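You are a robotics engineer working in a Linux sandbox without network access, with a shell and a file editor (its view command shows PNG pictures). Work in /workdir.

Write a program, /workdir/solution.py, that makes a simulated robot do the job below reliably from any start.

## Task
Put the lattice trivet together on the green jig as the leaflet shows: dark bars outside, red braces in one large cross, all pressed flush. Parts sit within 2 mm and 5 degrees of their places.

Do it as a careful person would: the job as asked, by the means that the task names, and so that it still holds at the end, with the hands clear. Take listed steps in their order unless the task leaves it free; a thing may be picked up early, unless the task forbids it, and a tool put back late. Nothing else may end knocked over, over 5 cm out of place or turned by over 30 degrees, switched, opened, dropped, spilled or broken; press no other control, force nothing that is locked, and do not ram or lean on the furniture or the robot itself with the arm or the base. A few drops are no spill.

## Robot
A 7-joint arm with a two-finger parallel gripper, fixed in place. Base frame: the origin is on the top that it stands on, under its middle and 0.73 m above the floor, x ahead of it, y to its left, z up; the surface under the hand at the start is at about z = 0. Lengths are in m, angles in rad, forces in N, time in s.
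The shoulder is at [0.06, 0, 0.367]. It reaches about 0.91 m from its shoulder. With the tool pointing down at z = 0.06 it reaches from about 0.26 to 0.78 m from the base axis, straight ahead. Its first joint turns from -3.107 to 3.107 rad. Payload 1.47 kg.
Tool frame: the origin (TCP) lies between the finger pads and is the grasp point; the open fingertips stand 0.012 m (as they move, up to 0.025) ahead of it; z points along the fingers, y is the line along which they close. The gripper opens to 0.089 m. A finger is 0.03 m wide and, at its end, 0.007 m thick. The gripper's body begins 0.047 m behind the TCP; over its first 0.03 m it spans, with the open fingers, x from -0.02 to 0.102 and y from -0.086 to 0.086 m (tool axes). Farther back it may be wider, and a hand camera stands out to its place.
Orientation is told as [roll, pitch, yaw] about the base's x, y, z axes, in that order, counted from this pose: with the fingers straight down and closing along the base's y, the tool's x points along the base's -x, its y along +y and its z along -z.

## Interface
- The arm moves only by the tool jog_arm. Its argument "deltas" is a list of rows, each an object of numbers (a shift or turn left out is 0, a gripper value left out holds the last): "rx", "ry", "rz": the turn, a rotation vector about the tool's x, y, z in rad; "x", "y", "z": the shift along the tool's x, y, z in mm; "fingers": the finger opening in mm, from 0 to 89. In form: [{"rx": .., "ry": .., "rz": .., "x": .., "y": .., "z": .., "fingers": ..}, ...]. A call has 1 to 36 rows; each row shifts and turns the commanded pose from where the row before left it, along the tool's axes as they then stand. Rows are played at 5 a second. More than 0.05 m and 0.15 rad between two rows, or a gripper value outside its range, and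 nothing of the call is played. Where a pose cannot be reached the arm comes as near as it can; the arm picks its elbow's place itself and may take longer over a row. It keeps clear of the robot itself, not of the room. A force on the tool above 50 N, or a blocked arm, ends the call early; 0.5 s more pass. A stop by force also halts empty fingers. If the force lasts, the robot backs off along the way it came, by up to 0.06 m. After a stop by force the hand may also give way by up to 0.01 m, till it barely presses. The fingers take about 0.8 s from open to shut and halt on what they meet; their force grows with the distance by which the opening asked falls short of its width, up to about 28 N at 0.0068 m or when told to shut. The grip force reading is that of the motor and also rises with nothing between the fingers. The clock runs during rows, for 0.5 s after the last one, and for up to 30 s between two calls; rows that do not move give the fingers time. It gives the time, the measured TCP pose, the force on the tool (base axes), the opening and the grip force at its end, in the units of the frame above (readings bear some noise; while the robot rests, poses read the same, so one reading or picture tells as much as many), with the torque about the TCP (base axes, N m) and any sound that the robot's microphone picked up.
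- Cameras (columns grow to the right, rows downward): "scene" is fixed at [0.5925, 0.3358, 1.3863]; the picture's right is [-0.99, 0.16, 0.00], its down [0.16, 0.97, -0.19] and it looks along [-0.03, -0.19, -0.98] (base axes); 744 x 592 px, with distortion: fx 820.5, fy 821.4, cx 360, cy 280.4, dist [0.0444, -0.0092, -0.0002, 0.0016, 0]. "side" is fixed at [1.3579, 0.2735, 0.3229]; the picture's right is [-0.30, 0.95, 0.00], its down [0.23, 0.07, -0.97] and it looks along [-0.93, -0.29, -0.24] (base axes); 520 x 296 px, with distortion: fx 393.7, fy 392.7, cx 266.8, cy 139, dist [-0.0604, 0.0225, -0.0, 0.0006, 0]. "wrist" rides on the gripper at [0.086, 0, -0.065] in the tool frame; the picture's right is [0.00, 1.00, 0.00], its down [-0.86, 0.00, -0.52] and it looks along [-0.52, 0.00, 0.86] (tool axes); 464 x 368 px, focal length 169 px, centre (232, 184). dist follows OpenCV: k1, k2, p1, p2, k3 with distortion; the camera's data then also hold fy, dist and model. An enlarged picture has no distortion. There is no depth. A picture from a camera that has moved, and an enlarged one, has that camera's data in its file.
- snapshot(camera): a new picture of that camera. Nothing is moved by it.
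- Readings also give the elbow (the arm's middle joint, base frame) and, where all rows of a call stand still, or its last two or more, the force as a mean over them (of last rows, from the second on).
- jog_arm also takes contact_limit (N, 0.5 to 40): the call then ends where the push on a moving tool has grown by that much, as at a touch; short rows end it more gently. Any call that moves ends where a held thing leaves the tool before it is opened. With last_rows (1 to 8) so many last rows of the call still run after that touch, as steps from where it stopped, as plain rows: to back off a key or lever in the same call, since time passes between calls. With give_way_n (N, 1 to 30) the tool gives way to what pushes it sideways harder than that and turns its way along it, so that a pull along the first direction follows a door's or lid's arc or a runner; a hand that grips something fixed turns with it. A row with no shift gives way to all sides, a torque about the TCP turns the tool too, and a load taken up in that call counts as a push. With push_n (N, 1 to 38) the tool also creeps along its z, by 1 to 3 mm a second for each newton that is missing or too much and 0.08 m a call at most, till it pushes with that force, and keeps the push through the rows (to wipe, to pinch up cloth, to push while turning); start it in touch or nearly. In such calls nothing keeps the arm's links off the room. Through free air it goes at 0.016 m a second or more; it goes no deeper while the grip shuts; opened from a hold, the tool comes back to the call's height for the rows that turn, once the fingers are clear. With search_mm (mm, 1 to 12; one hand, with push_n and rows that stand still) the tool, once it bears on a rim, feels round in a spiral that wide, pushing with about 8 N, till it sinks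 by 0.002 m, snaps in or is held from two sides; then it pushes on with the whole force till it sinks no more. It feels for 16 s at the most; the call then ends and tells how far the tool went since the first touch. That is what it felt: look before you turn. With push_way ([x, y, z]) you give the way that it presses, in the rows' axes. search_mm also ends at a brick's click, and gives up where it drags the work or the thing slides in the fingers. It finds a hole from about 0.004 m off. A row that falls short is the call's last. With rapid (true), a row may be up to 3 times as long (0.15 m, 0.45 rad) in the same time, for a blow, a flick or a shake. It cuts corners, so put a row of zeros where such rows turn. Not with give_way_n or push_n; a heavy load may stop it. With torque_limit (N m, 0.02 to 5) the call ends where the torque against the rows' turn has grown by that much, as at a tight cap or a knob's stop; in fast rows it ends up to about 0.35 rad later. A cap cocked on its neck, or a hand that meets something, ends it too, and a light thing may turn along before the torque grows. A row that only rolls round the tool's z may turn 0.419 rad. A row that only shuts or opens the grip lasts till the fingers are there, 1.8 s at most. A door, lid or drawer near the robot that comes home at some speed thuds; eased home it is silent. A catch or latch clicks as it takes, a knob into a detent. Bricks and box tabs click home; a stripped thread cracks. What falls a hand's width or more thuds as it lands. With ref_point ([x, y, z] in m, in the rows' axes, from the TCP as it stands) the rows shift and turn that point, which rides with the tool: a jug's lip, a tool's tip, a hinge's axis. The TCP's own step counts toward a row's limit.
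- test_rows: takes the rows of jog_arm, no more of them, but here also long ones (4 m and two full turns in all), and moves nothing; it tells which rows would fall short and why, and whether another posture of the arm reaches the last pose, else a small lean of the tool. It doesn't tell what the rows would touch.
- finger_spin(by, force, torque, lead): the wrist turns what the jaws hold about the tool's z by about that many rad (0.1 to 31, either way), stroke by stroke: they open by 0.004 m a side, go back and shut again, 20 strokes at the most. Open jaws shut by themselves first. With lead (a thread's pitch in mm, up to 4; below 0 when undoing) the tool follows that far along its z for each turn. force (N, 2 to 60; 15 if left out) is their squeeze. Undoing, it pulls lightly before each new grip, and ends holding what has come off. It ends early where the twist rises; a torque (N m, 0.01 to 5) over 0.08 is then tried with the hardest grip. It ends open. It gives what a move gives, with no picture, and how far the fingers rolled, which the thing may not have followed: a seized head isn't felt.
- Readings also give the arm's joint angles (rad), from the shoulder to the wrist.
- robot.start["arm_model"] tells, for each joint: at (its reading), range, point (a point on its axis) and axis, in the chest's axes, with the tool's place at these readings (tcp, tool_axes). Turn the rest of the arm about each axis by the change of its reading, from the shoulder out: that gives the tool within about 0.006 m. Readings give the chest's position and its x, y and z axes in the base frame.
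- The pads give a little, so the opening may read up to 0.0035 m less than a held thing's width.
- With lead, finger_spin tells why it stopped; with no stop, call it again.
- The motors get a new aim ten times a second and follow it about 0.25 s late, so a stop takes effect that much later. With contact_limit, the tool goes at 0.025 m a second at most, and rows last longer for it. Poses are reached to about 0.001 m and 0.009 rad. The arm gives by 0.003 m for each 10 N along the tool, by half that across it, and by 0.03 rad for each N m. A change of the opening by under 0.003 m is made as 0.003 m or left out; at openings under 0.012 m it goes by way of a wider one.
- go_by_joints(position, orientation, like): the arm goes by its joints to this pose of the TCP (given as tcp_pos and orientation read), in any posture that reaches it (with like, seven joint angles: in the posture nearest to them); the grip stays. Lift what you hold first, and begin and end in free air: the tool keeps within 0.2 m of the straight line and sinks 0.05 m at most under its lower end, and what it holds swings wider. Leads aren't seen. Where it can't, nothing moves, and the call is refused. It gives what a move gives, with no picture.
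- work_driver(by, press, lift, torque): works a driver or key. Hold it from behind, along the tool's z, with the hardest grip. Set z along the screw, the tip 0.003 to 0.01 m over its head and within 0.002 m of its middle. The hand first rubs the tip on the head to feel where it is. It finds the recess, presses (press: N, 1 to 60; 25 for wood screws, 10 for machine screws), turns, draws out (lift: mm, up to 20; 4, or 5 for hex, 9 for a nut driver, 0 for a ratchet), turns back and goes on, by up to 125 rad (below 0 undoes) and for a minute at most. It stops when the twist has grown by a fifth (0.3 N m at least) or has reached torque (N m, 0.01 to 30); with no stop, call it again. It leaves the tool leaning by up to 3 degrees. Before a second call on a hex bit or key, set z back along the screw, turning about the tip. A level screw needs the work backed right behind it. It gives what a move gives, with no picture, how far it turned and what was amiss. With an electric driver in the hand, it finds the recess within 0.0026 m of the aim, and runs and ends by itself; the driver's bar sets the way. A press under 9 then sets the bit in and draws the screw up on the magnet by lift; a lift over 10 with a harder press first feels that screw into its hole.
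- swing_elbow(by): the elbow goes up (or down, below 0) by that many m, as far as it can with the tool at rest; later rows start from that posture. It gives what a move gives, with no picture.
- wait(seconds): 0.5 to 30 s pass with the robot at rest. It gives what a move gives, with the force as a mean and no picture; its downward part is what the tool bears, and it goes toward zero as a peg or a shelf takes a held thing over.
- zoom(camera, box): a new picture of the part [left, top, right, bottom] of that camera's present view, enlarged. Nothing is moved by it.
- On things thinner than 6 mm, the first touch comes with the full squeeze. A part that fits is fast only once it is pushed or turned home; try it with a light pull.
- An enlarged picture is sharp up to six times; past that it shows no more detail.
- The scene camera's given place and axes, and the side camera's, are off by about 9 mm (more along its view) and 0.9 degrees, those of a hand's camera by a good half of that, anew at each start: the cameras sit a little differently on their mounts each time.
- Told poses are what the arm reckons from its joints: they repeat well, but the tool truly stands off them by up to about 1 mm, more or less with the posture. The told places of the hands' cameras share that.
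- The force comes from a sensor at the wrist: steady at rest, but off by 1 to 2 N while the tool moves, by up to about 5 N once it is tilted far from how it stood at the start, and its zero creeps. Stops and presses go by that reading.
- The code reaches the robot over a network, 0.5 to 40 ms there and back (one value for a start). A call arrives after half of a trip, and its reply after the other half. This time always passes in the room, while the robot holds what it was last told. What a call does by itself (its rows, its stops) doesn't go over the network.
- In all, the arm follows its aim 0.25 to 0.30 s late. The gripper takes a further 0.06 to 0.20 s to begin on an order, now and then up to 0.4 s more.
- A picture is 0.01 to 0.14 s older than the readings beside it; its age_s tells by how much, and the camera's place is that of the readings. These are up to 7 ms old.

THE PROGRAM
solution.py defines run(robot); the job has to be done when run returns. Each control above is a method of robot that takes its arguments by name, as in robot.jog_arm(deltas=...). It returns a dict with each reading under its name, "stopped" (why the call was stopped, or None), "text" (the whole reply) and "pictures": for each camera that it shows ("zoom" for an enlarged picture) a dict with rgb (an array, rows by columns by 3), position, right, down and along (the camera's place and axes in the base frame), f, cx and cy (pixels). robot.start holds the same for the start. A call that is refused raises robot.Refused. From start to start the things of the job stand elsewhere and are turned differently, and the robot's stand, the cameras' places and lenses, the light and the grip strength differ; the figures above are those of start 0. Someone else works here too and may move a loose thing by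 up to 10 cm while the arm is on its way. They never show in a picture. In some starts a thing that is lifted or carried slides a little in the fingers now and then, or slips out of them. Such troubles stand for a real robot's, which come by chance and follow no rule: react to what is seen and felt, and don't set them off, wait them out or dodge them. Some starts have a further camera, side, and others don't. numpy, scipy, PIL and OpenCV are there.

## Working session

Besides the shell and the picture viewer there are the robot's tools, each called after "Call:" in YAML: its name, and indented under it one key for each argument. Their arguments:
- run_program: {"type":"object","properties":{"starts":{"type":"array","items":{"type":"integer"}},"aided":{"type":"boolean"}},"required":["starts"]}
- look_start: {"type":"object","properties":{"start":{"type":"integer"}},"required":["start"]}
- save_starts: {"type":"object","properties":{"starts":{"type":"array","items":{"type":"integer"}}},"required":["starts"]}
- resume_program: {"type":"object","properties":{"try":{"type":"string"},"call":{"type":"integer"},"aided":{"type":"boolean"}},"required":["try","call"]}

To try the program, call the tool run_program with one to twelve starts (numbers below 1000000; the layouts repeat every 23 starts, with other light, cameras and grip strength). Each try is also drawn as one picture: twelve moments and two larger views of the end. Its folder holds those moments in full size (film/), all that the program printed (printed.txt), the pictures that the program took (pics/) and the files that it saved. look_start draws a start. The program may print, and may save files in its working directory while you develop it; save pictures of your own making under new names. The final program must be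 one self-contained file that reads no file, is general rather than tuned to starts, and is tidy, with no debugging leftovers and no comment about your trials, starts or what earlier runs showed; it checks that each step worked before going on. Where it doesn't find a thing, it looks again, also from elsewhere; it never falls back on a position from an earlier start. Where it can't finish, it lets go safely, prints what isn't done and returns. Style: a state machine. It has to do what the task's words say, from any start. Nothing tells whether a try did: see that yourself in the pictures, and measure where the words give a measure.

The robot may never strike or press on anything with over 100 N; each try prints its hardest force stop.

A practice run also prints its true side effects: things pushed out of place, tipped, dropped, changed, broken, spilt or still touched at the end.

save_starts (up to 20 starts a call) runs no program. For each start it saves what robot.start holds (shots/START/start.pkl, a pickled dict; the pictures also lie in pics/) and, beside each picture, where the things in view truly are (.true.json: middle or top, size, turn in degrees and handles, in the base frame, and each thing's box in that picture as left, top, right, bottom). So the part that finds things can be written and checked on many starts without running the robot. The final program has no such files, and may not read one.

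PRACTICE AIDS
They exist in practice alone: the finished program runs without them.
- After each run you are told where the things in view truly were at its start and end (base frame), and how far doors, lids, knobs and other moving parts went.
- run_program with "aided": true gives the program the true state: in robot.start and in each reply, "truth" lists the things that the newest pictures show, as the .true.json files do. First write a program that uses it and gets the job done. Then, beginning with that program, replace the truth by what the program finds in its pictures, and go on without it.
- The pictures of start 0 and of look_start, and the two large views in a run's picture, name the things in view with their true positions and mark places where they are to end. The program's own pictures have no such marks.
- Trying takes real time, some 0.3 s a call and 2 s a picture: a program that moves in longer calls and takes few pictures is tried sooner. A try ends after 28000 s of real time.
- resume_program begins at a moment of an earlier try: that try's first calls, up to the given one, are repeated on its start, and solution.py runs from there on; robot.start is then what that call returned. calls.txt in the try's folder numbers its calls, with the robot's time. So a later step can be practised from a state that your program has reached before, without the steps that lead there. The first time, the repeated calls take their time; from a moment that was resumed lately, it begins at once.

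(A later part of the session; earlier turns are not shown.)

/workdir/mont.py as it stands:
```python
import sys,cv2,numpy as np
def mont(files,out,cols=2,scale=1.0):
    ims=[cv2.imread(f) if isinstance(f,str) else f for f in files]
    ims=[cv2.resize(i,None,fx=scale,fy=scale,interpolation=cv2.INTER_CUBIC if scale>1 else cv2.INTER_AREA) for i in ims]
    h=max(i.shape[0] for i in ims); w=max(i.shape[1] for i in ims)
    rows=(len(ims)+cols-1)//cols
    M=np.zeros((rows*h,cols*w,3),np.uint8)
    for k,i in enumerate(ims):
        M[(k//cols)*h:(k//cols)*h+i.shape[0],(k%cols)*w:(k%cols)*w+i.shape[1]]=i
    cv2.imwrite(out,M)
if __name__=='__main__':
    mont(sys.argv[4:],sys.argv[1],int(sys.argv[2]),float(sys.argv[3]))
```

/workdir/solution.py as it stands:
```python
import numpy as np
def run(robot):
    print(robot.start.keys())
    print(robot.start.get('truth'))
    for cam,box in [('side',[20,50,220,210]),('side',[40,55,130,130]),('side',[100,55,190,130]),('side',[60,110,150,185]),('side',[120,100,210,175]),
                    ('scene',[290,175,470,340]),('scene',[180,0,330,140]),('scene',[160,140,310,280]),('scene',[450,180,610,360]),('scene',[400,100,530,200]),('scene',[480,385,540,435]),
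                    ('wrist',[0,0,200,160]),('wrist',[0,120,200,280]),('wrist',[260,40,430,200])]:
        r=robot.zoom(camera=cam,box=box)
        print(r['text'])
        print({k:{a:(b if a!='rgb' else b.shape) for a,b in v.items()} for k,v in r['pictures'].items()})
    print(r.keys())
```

View /workdir/pics/a.png

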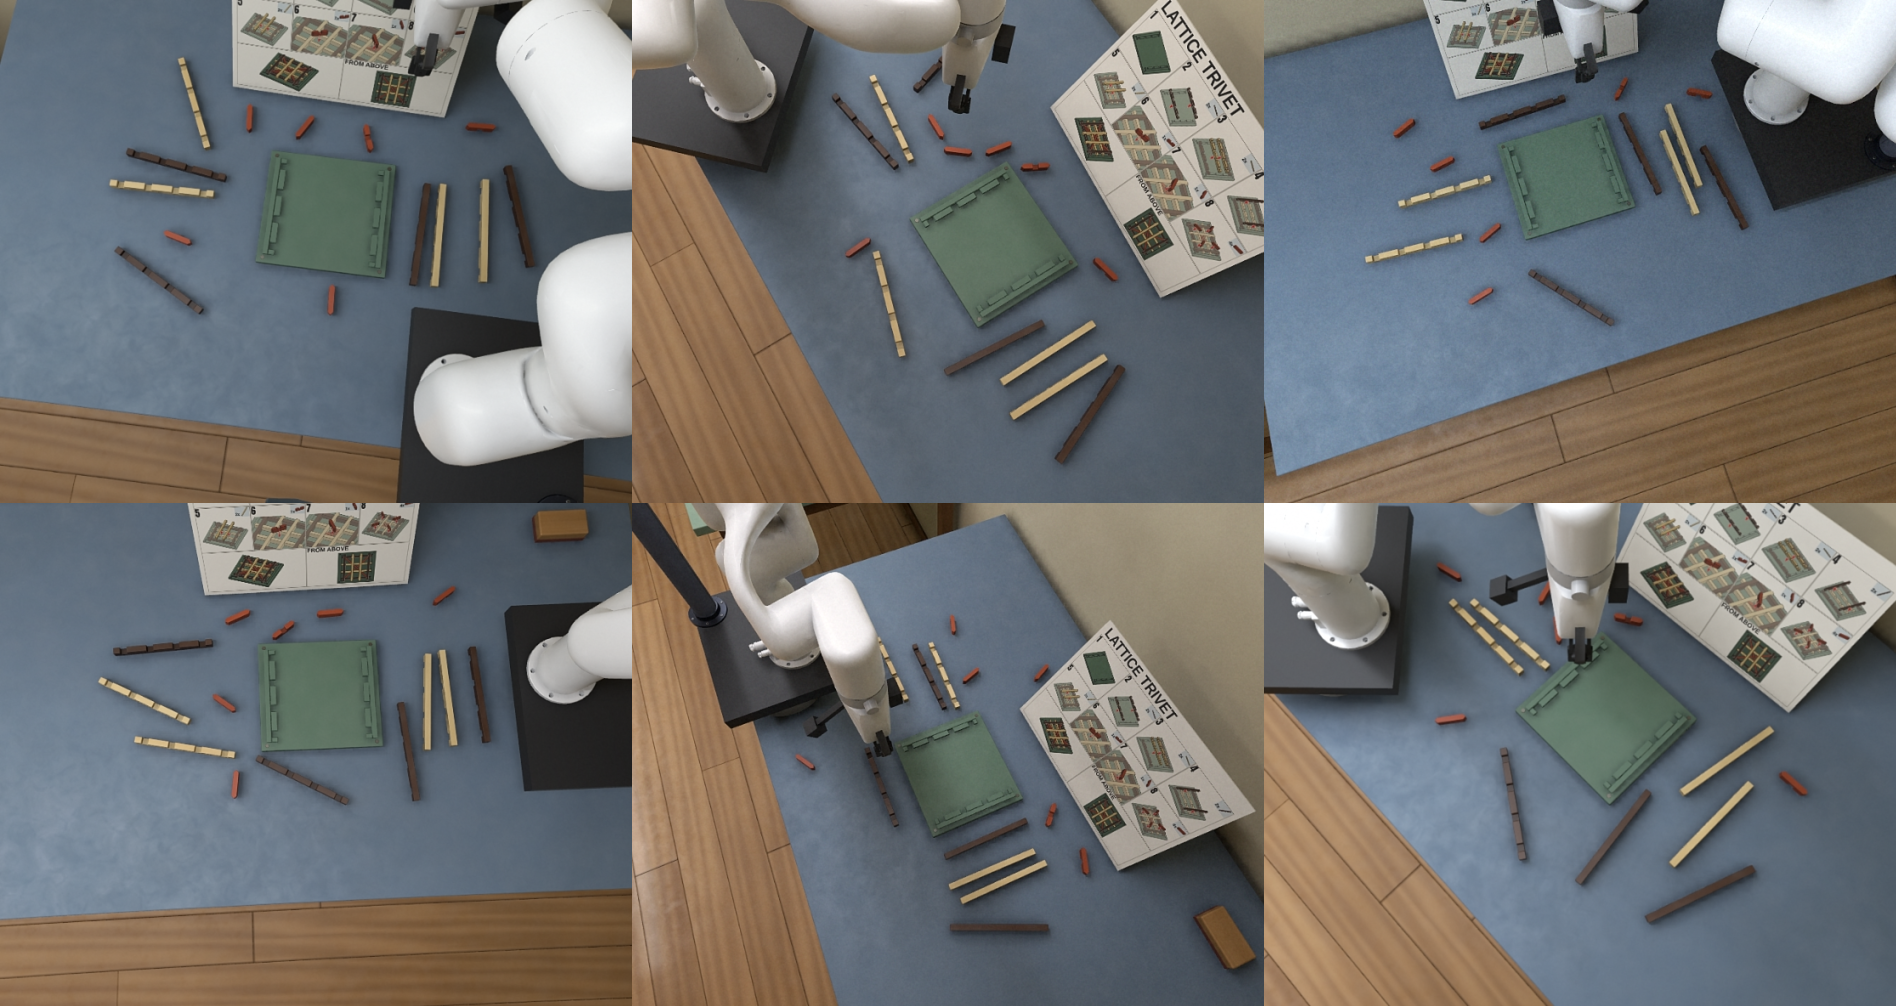

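View /workdir/pics/b.png

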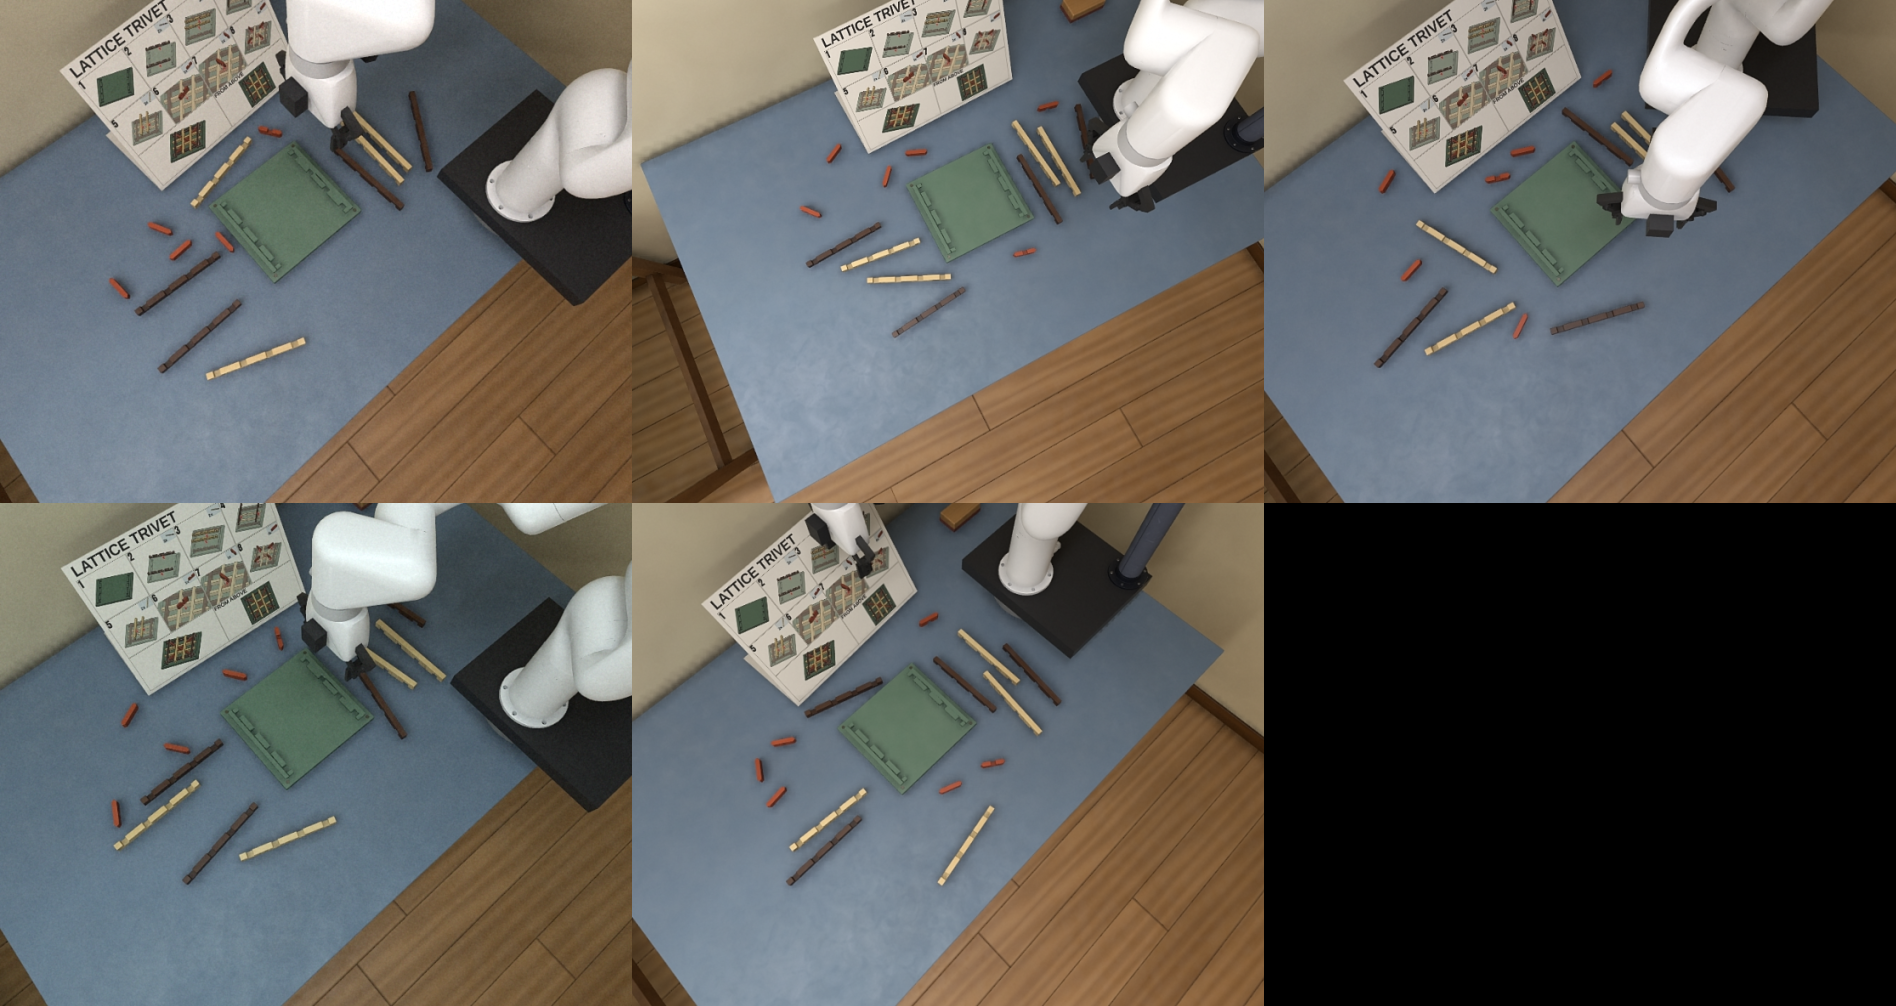

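```bash
cd /workdir; cat > base.py <<'E'
import numpy as np, time, pickle
from scipy.spatial.transform import Rotation as Rot
R0=np.diag([-1.,1.,-1.])
def rot_of(o): return Rot.from_euler('xyz',o).as_matrix()@R0
def down(yaw,pitch=0): return Rot.from_euler('xyz',[0,pitch,yaw]).as_matrix()@R0
class Arm:
    def __init__(s,robot):
        s.r=robot; s.take(robot.start); s.log=[]
    def take(s,r):
        s.last=r; s.p=np.array(r['tcp_pos']); s.R=rot_of(r['orientation']); return r
    def rows(s,p,R,step=0.045,astep=0.14,fingers=None):
        rv=Rot.from_matrix(s.R.T@R).as_rotvec(); d=np.array(p)-s.p
        n=int(max(1,np.ceil(np.linalg.norm(d)/step),np.ceil(np.linalg.norm(rv)/astep)))
        rows=[];Rc=s.R.copy()
        for i in range(n):
            t=Rc.T@d/n*1000
            row=dict(x=t[0],y=t[1],z=t[2],rx=rv[0]/n,ry=rv[1]/n,rz=rv[2]/n)
            if fingers is not None: row['fingers']=fingers
            rows.append({k:float(v) for k,v in row.items()}); Rc=Rc@Rot.from_rotvec(rv/n).as_matrix()
        return rows
    def go(s,p,R,fingers=None,step=0.045,**kw):
        t=time.time()
        r=s.take(s.r.jog_arm(deltas=s.rows(p,R,step=step,fingers=fingers),**kw))
        print('go',np.round(p,4),'->',r['tcp_pos'],r['orientation'],'err',np.round((s.p-p)*1000,1),np.round(Rot.from_matrix(s.R@R.T).as_rotvec(),4),'F',r['wrist_force'],'w',r['width'],r['grasp_force'],r['stopped'],'t',r['time_s'],'q',r['joint angles'],'real %.1f'%(time.time()-t),list(r.get('pictures',{})))
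        return r
    def pic(s,cam,box=None):
        t=time.time()
        r=s.r.zoom(camera=cam,box=[int(b) for b in box]) if box is not None else s.r.snapshot(camera=cam)
        v=list(r['pictures'].values())[0]; v['tcp']=s.p.copy(); v['R']=s.R.copy(); v['cam']=cam
        s.log.append(v); print('pic',len(s.log)-1,cam,box,'real %.1f'%(time.time()-t)); return v
    def save(s): pickle.dump(s.log,open('log.pkl','wb'))
E
python3 - <<'E'
import pickle,numpy as np
d=pickle.load(open('/workdir/shots/0/start.pkl','rb'))
def hit(c,u,v,z):
    r=c['along']+c['right']*(u-c['cx'])/c['f']+c['down']*(v-c['cy'])/c['f']
    return c['position']+r*(z-c['position'][2])/r[2]
s=d['pictures']['scene'];w=d['pictures']['wrist']
for z in (0,0.008,-0.02):
    print(z)
    for a,b in [((304,207),(265,186)),((436,188),(276,52)),((456,307),(423,51)),((320,327),(360,186))]:
        print(hit(s,*a,z),hit(w,*b,z))
print(hit(s,217,143,0),hit(s,447,114,0))
E
```

```text
0
[ 0.62256138 -0.08085788  0.        ] [ 0.62408473 -0.09550102  0.        ]
[ 0.38790835 -0.07694761  0.        ] [ 0.37990837 -0.10319943  0.        ]
[0.39283875 0.13753888 0.        ] [0.37858636 0.12379474 0.        ]
[0.62778669 0.133342   0.        ] [0.62415491 0.12264995 0.        ]
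0.008
[ 0.62238791 -0.07845344  0.008     ] [ 0.61911056 -0.09734584  0.008     ]
[ 0.38908899 -0.07456574  0.008     ] [ 0.38085362 -0.10485762  0.008     ]
[0.39399095 0.138683   0.008     ] [0.37956366 0.11663366 0.008     ]
[0.62758306 0.13451034 0.008     ] [0.61917903 0.11551662 0.008     ]
-0.02
[ 0.62299508 -0.08686895 -0.02      ] [ 0.63652017 -0.09088896 -0.02      ]
[ 0.38495672 -0.08290227 -0.02      ] [ 0.37754524 -0.09905394 -0.02      ]
[ 0.38995826  0.13467859 -0.02      ] [ 0.37614311  0.14169745 -0.02      ]
[ 0.62829577  0.13042116 -0.02      ] [ 0.6365946   0.14048328 -0.02      ]
[ 0.75754195 -0.22334591  0.        ] [ 0.34320528 -0.209885    0.        ]
```

```bash
cd /workdir; cat base.py > solution.py; cat >> solution.py <<'E'
def run(robot):
    a=Arm(robot)
    r=a.go([0.50,0.01,0.20],down(0)); print(r['text']); print(r.keys())
    a.pic('wrist')
    a.go([0.50,0.01,0.10],down(0))
    a.pic('wrist')
    a.pic('wrist',[116,92,348,276])
    a.go([0.60,0.01,0.07],down(0))
    a.pic('wrist')
    a.pic('wrist',[116,92,348,276])
    a.pic('wrist',[174,138,290,230])
    a.go([0.60,0.01,0.07],down(0),fingers=0)
    a.pic('wrist')
    a.pic('wrist',[174,200,290,292])
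    a.pic('side',[200,110,330,200])
    a.go([0.60,0.01,0.07],down(0),fingers=30)
    a.pic('wrist',[174,200,290,292])
    a.pic('side',[200,110,330,200])
    a.go([0.60,0.01,0.07],down(0),fingers=89)
    a.go([0.55,0.01,0.12],down(-np.pi/2))
    a.pic('wrist')
    a.go([0.55,-0.12,0.16],down(-np.pi/2,-0.3))
    a.pic('wrist')
    for b in ([60,120,232,260],[232,120,404,260],[60,220,232,360],[232,220,404,360]): a.pic('wrist',b)
    a.save()
E
```

```text
(no output)
```

Call:
run_program:
  starts: [0]

```text
start 0: the program ran to its end; ended at 13 s after 25 calls; force stops 0; side effects: none; picture: runs/004_start0/film.png
truly, at the start (base frame, m): 
truly, at the end (base frame, m): 
s z of: [0.0, -6.109]
chest position: [-0.0001, 0.0001, 0.3669]
chest axes: [[1.0, 0.0001, 0.0], [-0.0001, 1.0, 0.0], [0.0, 0.0, 1.0]]
dict_keys(['stopped', 'text', 'time_s', 'tcp_pos', 'orientation', 'wrist_force', 'moment', 'width', 'grasp_force', 'joint angles', 'elbow', "joints allow a turn about the tool's z of", 'chest position', 'chest axes', 'pictures'])
pic 0 wrist None real 0.5
go [0.5  0.01 0.1 ] -> [0.4993, 0.0111, 0.0994] [0.0, 0.0, 0.0] err [-0.7  1.1 -0.6] [0. 0. 0.] F [0.3, -0.5, 0.0] w 0.0888 0.2 None t 3.0 q [0.639, 0.424, -0.571, 2.337, 0.49, 0.492, 2.81] real 0.6 []
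pic 1 wrist None real 0.4
pic 2 wrist [116, 92, 348, 276] real 0.4
go [0.6  0.01 0.07] -> [0.6004, 0.0102, 0.0704] [0.0, 0.003, 0.0] err [0.4 0.2 0.4] [0.    0.003 0.   ] F [0.1, 0.1, -0.1] w 0.0888 0.0 None t 4.2 q [0.485, 0.731, -0.483, 1.911, 0.552, 0.637, 2.793] real 0.6 []
pic 3 wrist None real 0.4
pic 4 wrist [116, 92, 348, 276] real 0.4
pic 5 wrist [174, 138, 290, 230] real 0.3
go [0.6  0.01 0.07] -> [0.6002, 0.0103, 0.0705] [0.0, 0.0, 0.002] err [0.2 0.3 0.5] [0.    0.    0.002] F [0.0, 0.0, 0.0] w 0.0 20.0 None t 5.7 q [0.485, 0.73, -0.483, 1.915, 0.553, 0.632, 2.789] real 0.7 []
pic 6 wrist None real 0.8
pic 7 wrist [174, 200, 290, 292] real 0.3
pic 8 side [200, 110, 330, 200] real 0.4
go [0.6  0.01 0.07] -> [0.5999, 0.0092, 0.0693] [0.002, 0.0, 0.002] err [-0.1 -0.8 -0.7] [0.002 0.    0.002] F [-0.1, 0.0, -0.1] w 0.03 0.0 None t 7.1 q [0.482, 0.731, -0.482, 1.916, 0.555, 0.63, 2.787] real 0.7 []
pic 9 wrist [174, 200, 290, 292] real 0.4
pic 10 side [200, 110, 330, 200] real 0.4
go [0.6  0.01 0.07] -> [0.5998, 0.0102, 0.0705] [0.002, 0.0, 0.0] err [-0.2  0.2  0.5] [0.002 0.    0.   ] F [0.0, 0.2, 0.0] w 0.0888 0.0 None t 8.5 q [0.485, 0.73, -0.483, 1.915, 0.553, 0.632, 2.791] real 0.6 []
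go [0.55 0.01 0.12] -> [0.5778, 0.0096, 0.0918] [-0.005, -0.002, -0.686] err [ 27.8  -0.4 -28.2] [-0.0041  0.0038  0.8848] F [-0.1, 0.1, -0.2] w 0.0888 0.0 None t 11.0 q [1.134, 1.391, -1.386, 1.934, 1.461, 1.335, 3.06] real 1.5 []
pic 11 wrist None real 0.8
go [ 0.55 -0.12  0.16] -> [0.5779, 0.0093, 0.0934] [-0.002, -0.009, -0.698] err [ 27.9 129.3 -66.6] [0.2714 0.1288 0.8662] F [-0.1, -0.1, -0.3] w 0.0888 0.1 None t 12.6 q [1.164, 1.573, -1.503, 1.939, 1.595, 1.499, 3.063] real 0.9 []
pic 12 wrist None real 0.4
pic 13 wrist [60, 120, 232, 260] real 0.4
pic 14 wrist [232, 120, 404, 260] real 0.4
pic 15 wrist [60, 220, 232, 360] real 0.4
pic 16 wrist [232, 220, 404, 360] real 0.4
```

```bash
cd /workdir; head -16 runs/004_start0/printed.txt; ls runs/004_start0 runs/004_start0/pics | head -60 | tr '\n' ' '; P=runs/004_start0/pics; python3 mont.py pics/a.png 3 1.3 $(ls $P/*.png | sed -n '4,15p')
```

```text
go [0.5  0.01 0.2 ] -> [0.5001, 0.0091, 0.1999] [0.0, -0.002, -0.002] err [ 0.1 -0.9 -0.1] [-0.    -0.002 -0.002] F [0.1, -0.3, 0.0] w 0.0888 0.1 None t 1.8 q [0.792, 0.133, -0.775, 2.327, 0.141, 0.723, 3.06] real 0.9 []
time_s: 1.8
tcp_pos: [0.5001, 0.0091, 0.1999]
orientation: [0.0, -0.002, -0.002]
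wrist_force: [0.1, -0.3, 0.0]
moment: [0.04, 0.02, 0.0]
width: 0.0888
grasp_force: 0.1
joint angles: [0.792, 0.133, -0.775, 2.327, 0.141, 0.723, 3.06]
elbow: [0.1402, 0.0281, 0.6521]
joints allow a turn about the tool's z of: [0.0, -6.109]
chest position: [-0.0001, 0.0001, 0.3669]
chest axes: [[1.0, 0.0001, 0.0], [-0.0001, 1.0, 0.0], [0.0, 0.0, 1.0]]
dict_keys(['stopped', 'text', 'time_s', 'tcp_pos', 'orientation', 'wrist_force', 'moment', 'width', 'grasp_force', 'joint angles', 'elbow', "joints allow a turn about the tool's z of", 'chest position', 'chest axes', 'pictures'])
pic 0 wrist None real 0.5
go [0.5  0.01 0.1 ] -> [0.4993, 0.0111, 0.0994] [0.0, 0.0, 0.0] err [-0.7  1.1 -0.6] [0. 0. 0.] F [0.3, -0.5, 0.0] w 0.0888 0.2 None t 3.0 q [0.639, 0.424, -0.571, 2.337, 0.49, 0.492, 2.81] real 0.6 []
runs/004_start0: calls.txt film film.png log.pkl pics printed.txt solution.py  runs/004_start0/pics: 000_scene.json 000_scene.png 000_side.json 000_side.png 000_wrist.json 000_wrist.png 002_wrist.json 002_wrist.png 004_wrist.json 004_wrist.png 005_zoom.json 005_zoom.png 007_wrist.json 007_wrist.png 008_zoom.json 008_zoom.png 009_zoom.json 009_zoom.png 012_wrist.json 012_wrist.png 013_zoom.json 013_zoom.png 014_zoom.json 014_zoom.png 016_zoom.json 016_zoom.png 017_zoom.json 017_zoom.png 021_wrist.json 021_wrist.png 023_wrist.json 023_wrist.png 024_zoom.json 024_zoom.png 025_zoom.json 025_zoom.png 026_zoom.json 026_zoom.png 027_zoom.json 027_zoom.png 
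```

View /workdir/pics/a.png

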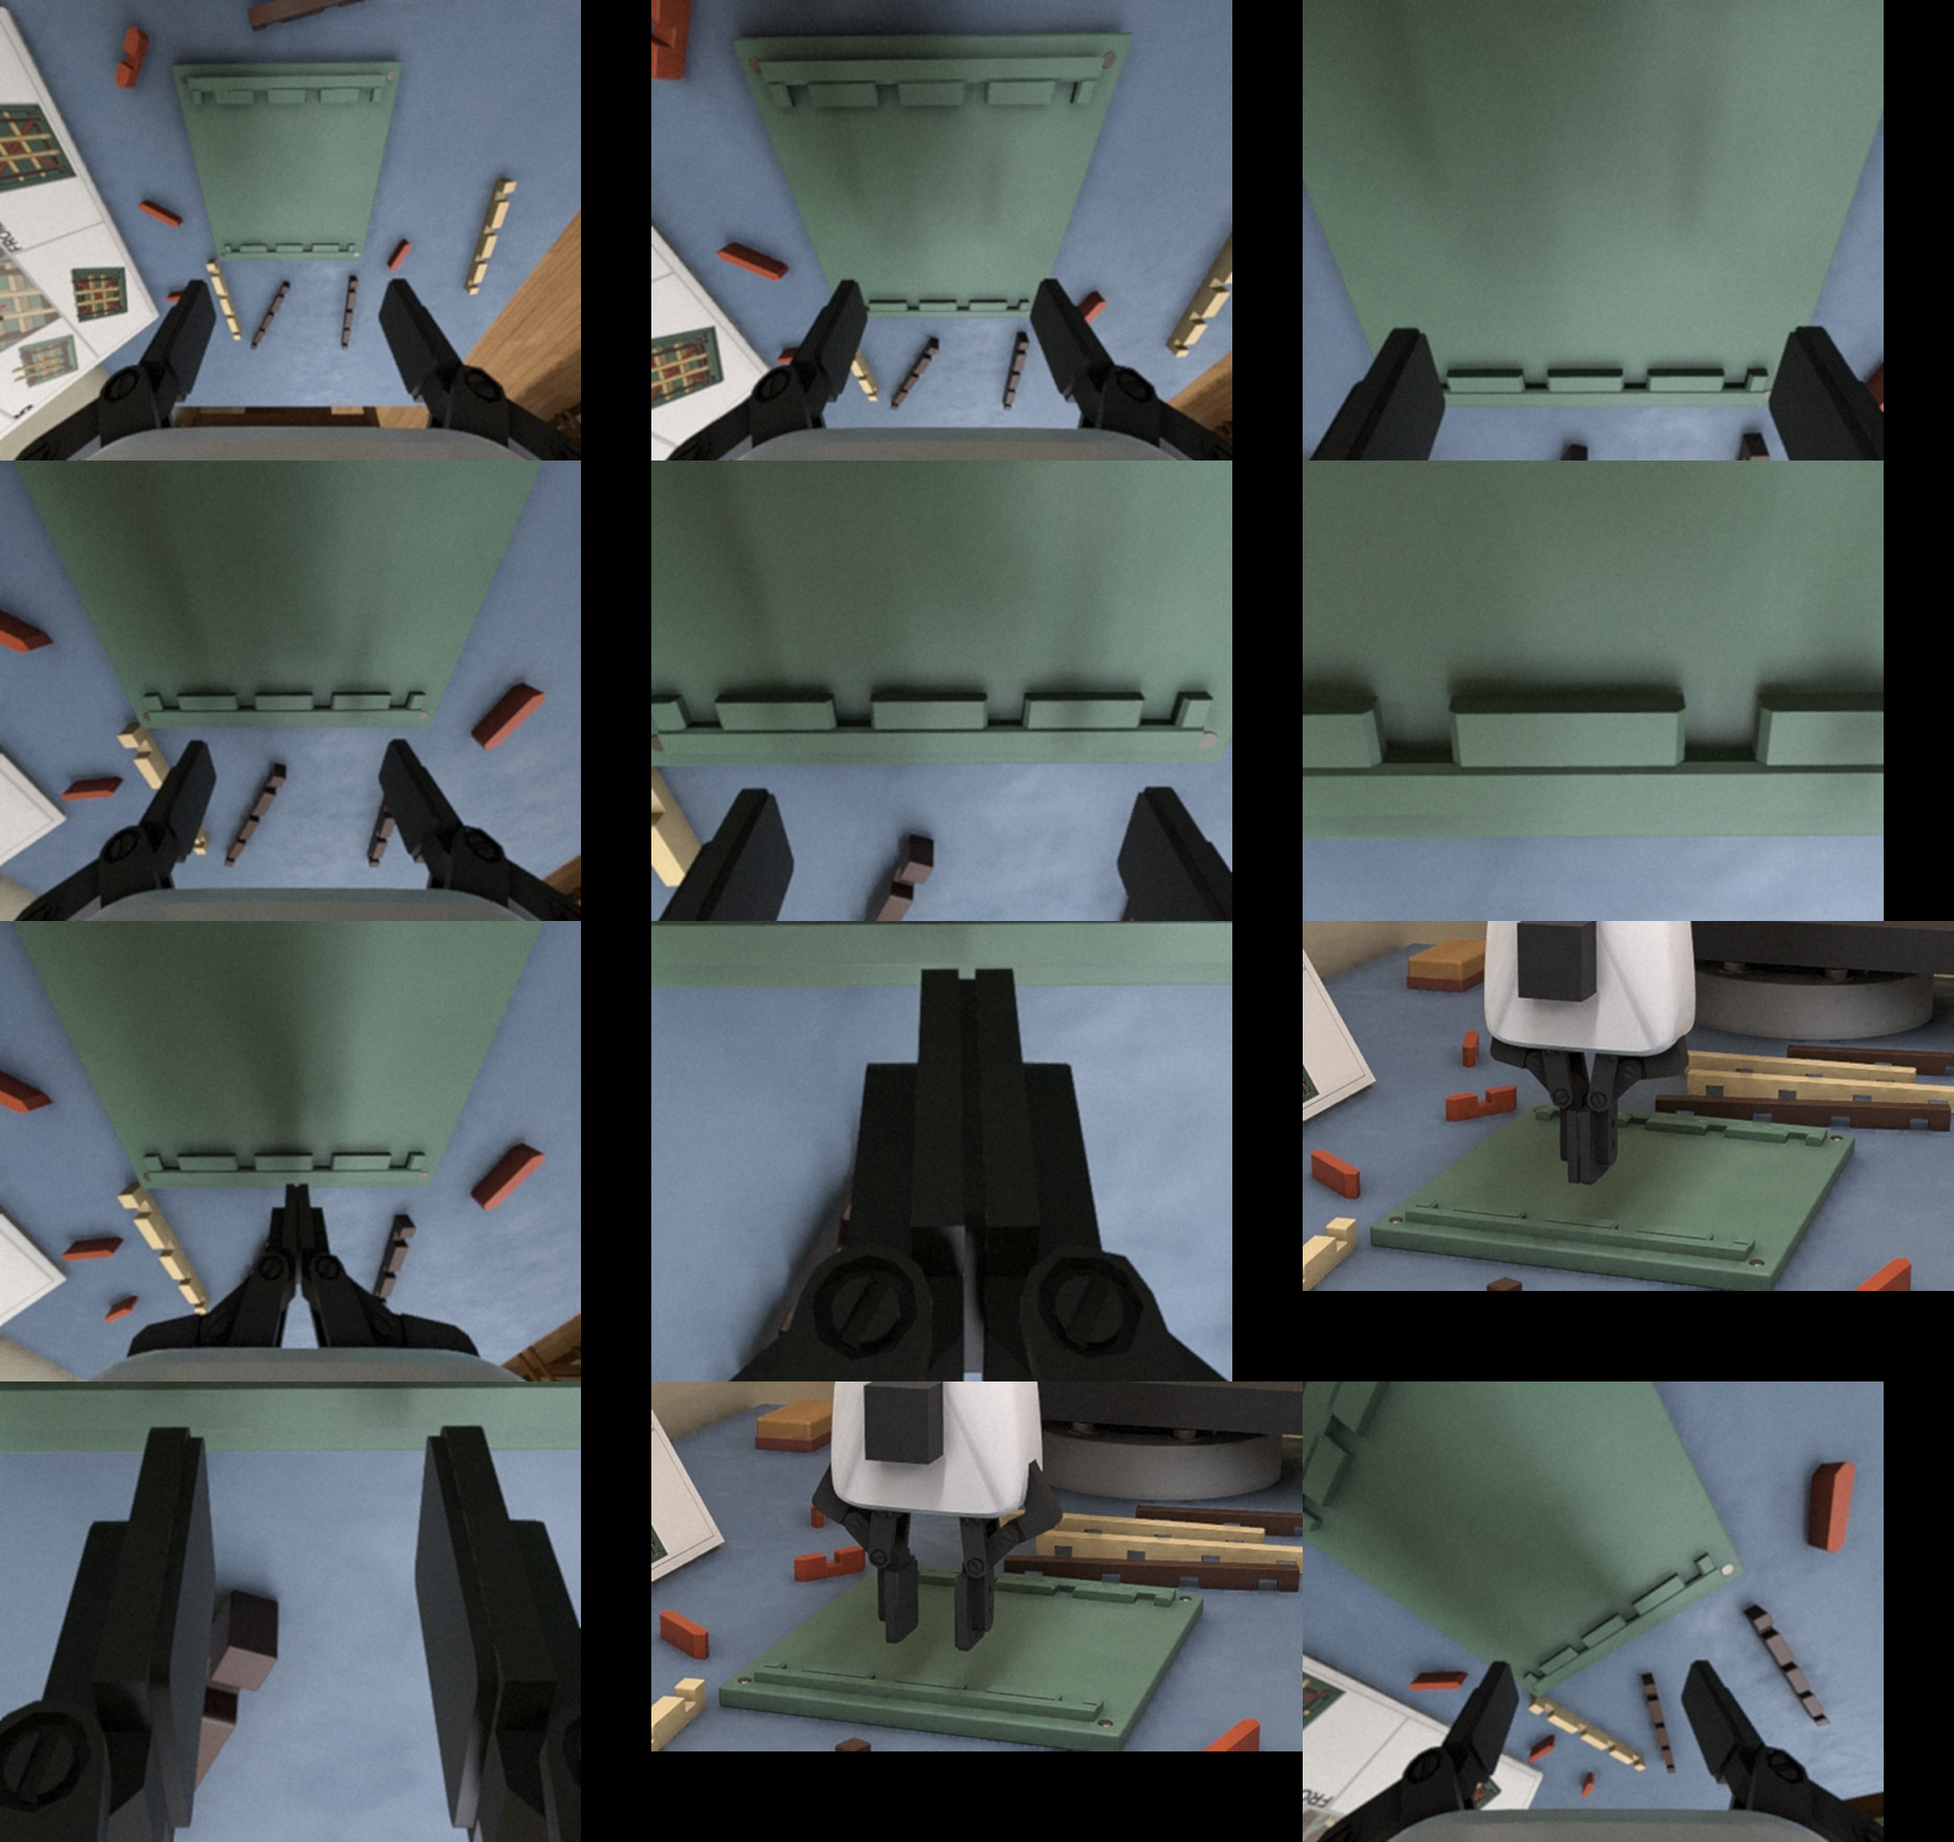

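```bash
cd /workdir; cat base.py > solution.py; cat >> solution.py <<'E'
def run(robot):
    a=Arm(robot)
    r=a.take(robot.go_by_joints(position=[0.5,0.01,0.25],orientation=[0,0,np.pi],like=[0,0.1,0,2.1,0,0.9,0])); print(r['text'])
    a.go([0.50,0.01,0.08],down(np.pi))
    def st(tag,rows):
        r=a.take(robot.jog_arm(deltas=rows)); print(tag,r['tcp_pos'],r['orientation'],r['joint angles'],r['time_s'])
    for i in range(4): st('zero',[{'x':0}])
    r=robot.wait(seconds=2); print('wait',r['tcp_pos'])
    for i in range(8): st('x+.2',[{'x':0.2}])
    for i in range(8): st('x-.2',[{'x':-0.2}])
    for i in range(8): st('y+.2',[{'y':0.2}])
    for i in range(8): st('y-.2',[{'y':-0.2}])
    for i in range(6): st('z+.3',[{'z':0.3}])
    for i in range(6): st('z-.3',[{'z':-0.3}])
    for i in range(6): st('rz+.002',[{'rz':0.002}])
    for i in range(6): st('rz-.002',[{'rz':-0.002}])
    for i in range(3):
        st('z+10',[{'z':10}]); st('zero',[{'z':0}]);st('z-10',[{'z':-10}]); st('zero',[{'z':0}])
    for i in range(2):
        st('y+10',[{'y':10}]); st('y-10',[{'y':-10}]); st('x+10',[{'x':10}]); st('x-10',[{'x':-10}]); 
E
```

```text
(no output)
```

Call:
run_program:
  starts: [0]

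```text
start 0: the program ran to its end; ended at 70 s after 83 calls; force stops 0; side effects: none; picture: runs/005_start0/film.png
truly, at the start (base frame, m): 
truly, at the end (base frame, m): 
 0.405, -0.017, 2.354, 0.03, 0.382, 0.005] 51.9
rz-.002 [0.4995, 0.0102, 0.0803] [-0.003, 0.0, 3.135] [0.044, 0.405, -0.017, 2.354, 0.03, 0.382, 0.005] 52.6
rz-.002 [0.4995, 0.0102, 0.0803] [-0.003, 0.0, 3.135] [0.044, 0.405, -0.017, 2.354, 0.03, 0.382, 0.005] 53.4
rz-.002 [0.4995, 0.0102, 0.0803] [-0.003, 0.0, 3.135] [0.044, 0.405, -0.017, 2.354, 0.03, 0.382, 0.005] 54.2
z+10 [0.4997, 0.0104, 0.0703] [-0.003, 0.0, 3.135] [0.042, 0.435, -0.016, 2.347, 0.031, 0.36, 0.003] 55.0
zero [0.4997, 0.0104, 0.0706] [-0.003, 0.0, 3.135] [0.042, 0.435, -0.016, 2.349, 0.031, 0.36, 0.003] 55.7
z-10 [0.4994, 0.0104, 0.0802] [-0.003, 0.0, 3.135] [0.044, 0.405, -0.017, 2.354, 0.03, 0.382, 0.005] 56.5
zero [0.4999, 0.0105, 0.0805] [-0.003, 0.0, 3.135] [0.044, 0.405, -0.017, 2.353, 0.03, 0.384, 0.005] 57.3
z+10 [0.5004, 0.0104, 0.0701] [-0.003, 0.0, 3.135] [0.042, 0.436, -0.016, 2.346, 0.031, 0.36, 0.005] 58.0
zero [0.5003, 0.0103, 0.0704] [-0.003, 0.0, 3.135] [0.042, 0.436, -0.016, 2.347, 0.031, 0.36, 0.005] 58.8
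z-10 [0.4996, 0.0104, 0.0801] [-0.003, 0.0, 3.135] [0.044, 0.405, -0.017, 2.353, 0.03, 0.382, 0.005] 59.6
zero [0.5, 0.0105, 0.0803] [-0.003, 0.0, 3.135] [0.044, 0.405, -0.017, 2.353, 0.03, 0.384, 0.005] 60.4
z+10 [0.4995, 0.0106, 0.0699] [-0.003, 0.0, 3.135] [0.042, 0.436, -0.016, 2.349, 0.031, 0.358, 0.005] 61.1
zero [0.4996, 0.0105, 0.0702] [-0.003, 0.0, 3.135] [0.042, 0.435, -0.016, 2.349, 0.031, 0.358, 0.005] 61.9
z-10 [0.4994, 0.0105, 0.0803] [-0.003, 0.0, 3.135] [0.044, 0.403, -0.017, 2.354, 0.03, 0.382, 0.007] 62.7
zero [0.4998, 0.0106, 0.0804] [-0.003, 0.0, 3.135] [0.044, 0.405, -0.017, 2.353, 0.03, 0.384, 0.005] 63.4
y+10 [0.5002, 0.0008, 0.0803] [-0.005, 0.0, 3.135] [0.023, 0.407, -0.019, 2.351, 0.031, 0.384, -0.017] 64.2
y-10 [0.4996, 0.0103, 0.08] [-0.003, 0.0, 3.135] [0.044, 0.405, -0.019, 2.353, 0.028, 0.382, 0.007] 65.0
x+10 [0.5098, 0.0102, 0.0802] [-0.003, 0.0, 3.135] [0.042, 0.426, -0.017, 2.314, 0.03, 0.401, 0.005] 65.8
x-10 [0.5, 0.0106, 0.0804] [-0.003, 0.002, 3.136] [0.044, 0.405, -0.017, 2.353, 0.03, 0.384, 0.007] 66.5
y+10 [0.4994, 0.001, 0.0804] [-0.005, 0.0, 3.135] [0.023, 0.403, -0.019, 2.354, 0.031, 0.382, -0.017] 67.3
y-10 [0.4999, 0.0106, 0.0803] [-0.003, 0.0, 3.135] [0.044, 0.405, -0.019, 2.353, 0.028, 0.384, 0.007] 68.1
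x+10 [0.5102, 0.0102, 0.0799] [-0.003, 0.0, 3.135] [0.042, 0.428, -0.017, 2.313, 0.028, 0.401, 0.005] 68.8
x-10 [0.5002, 0.0106, 0.0802] [-0.003, 0.002, 3.136] [0.044, 0.407, -0.017, 2.353, 0.028, 0.382, 0.007] 69.6
```

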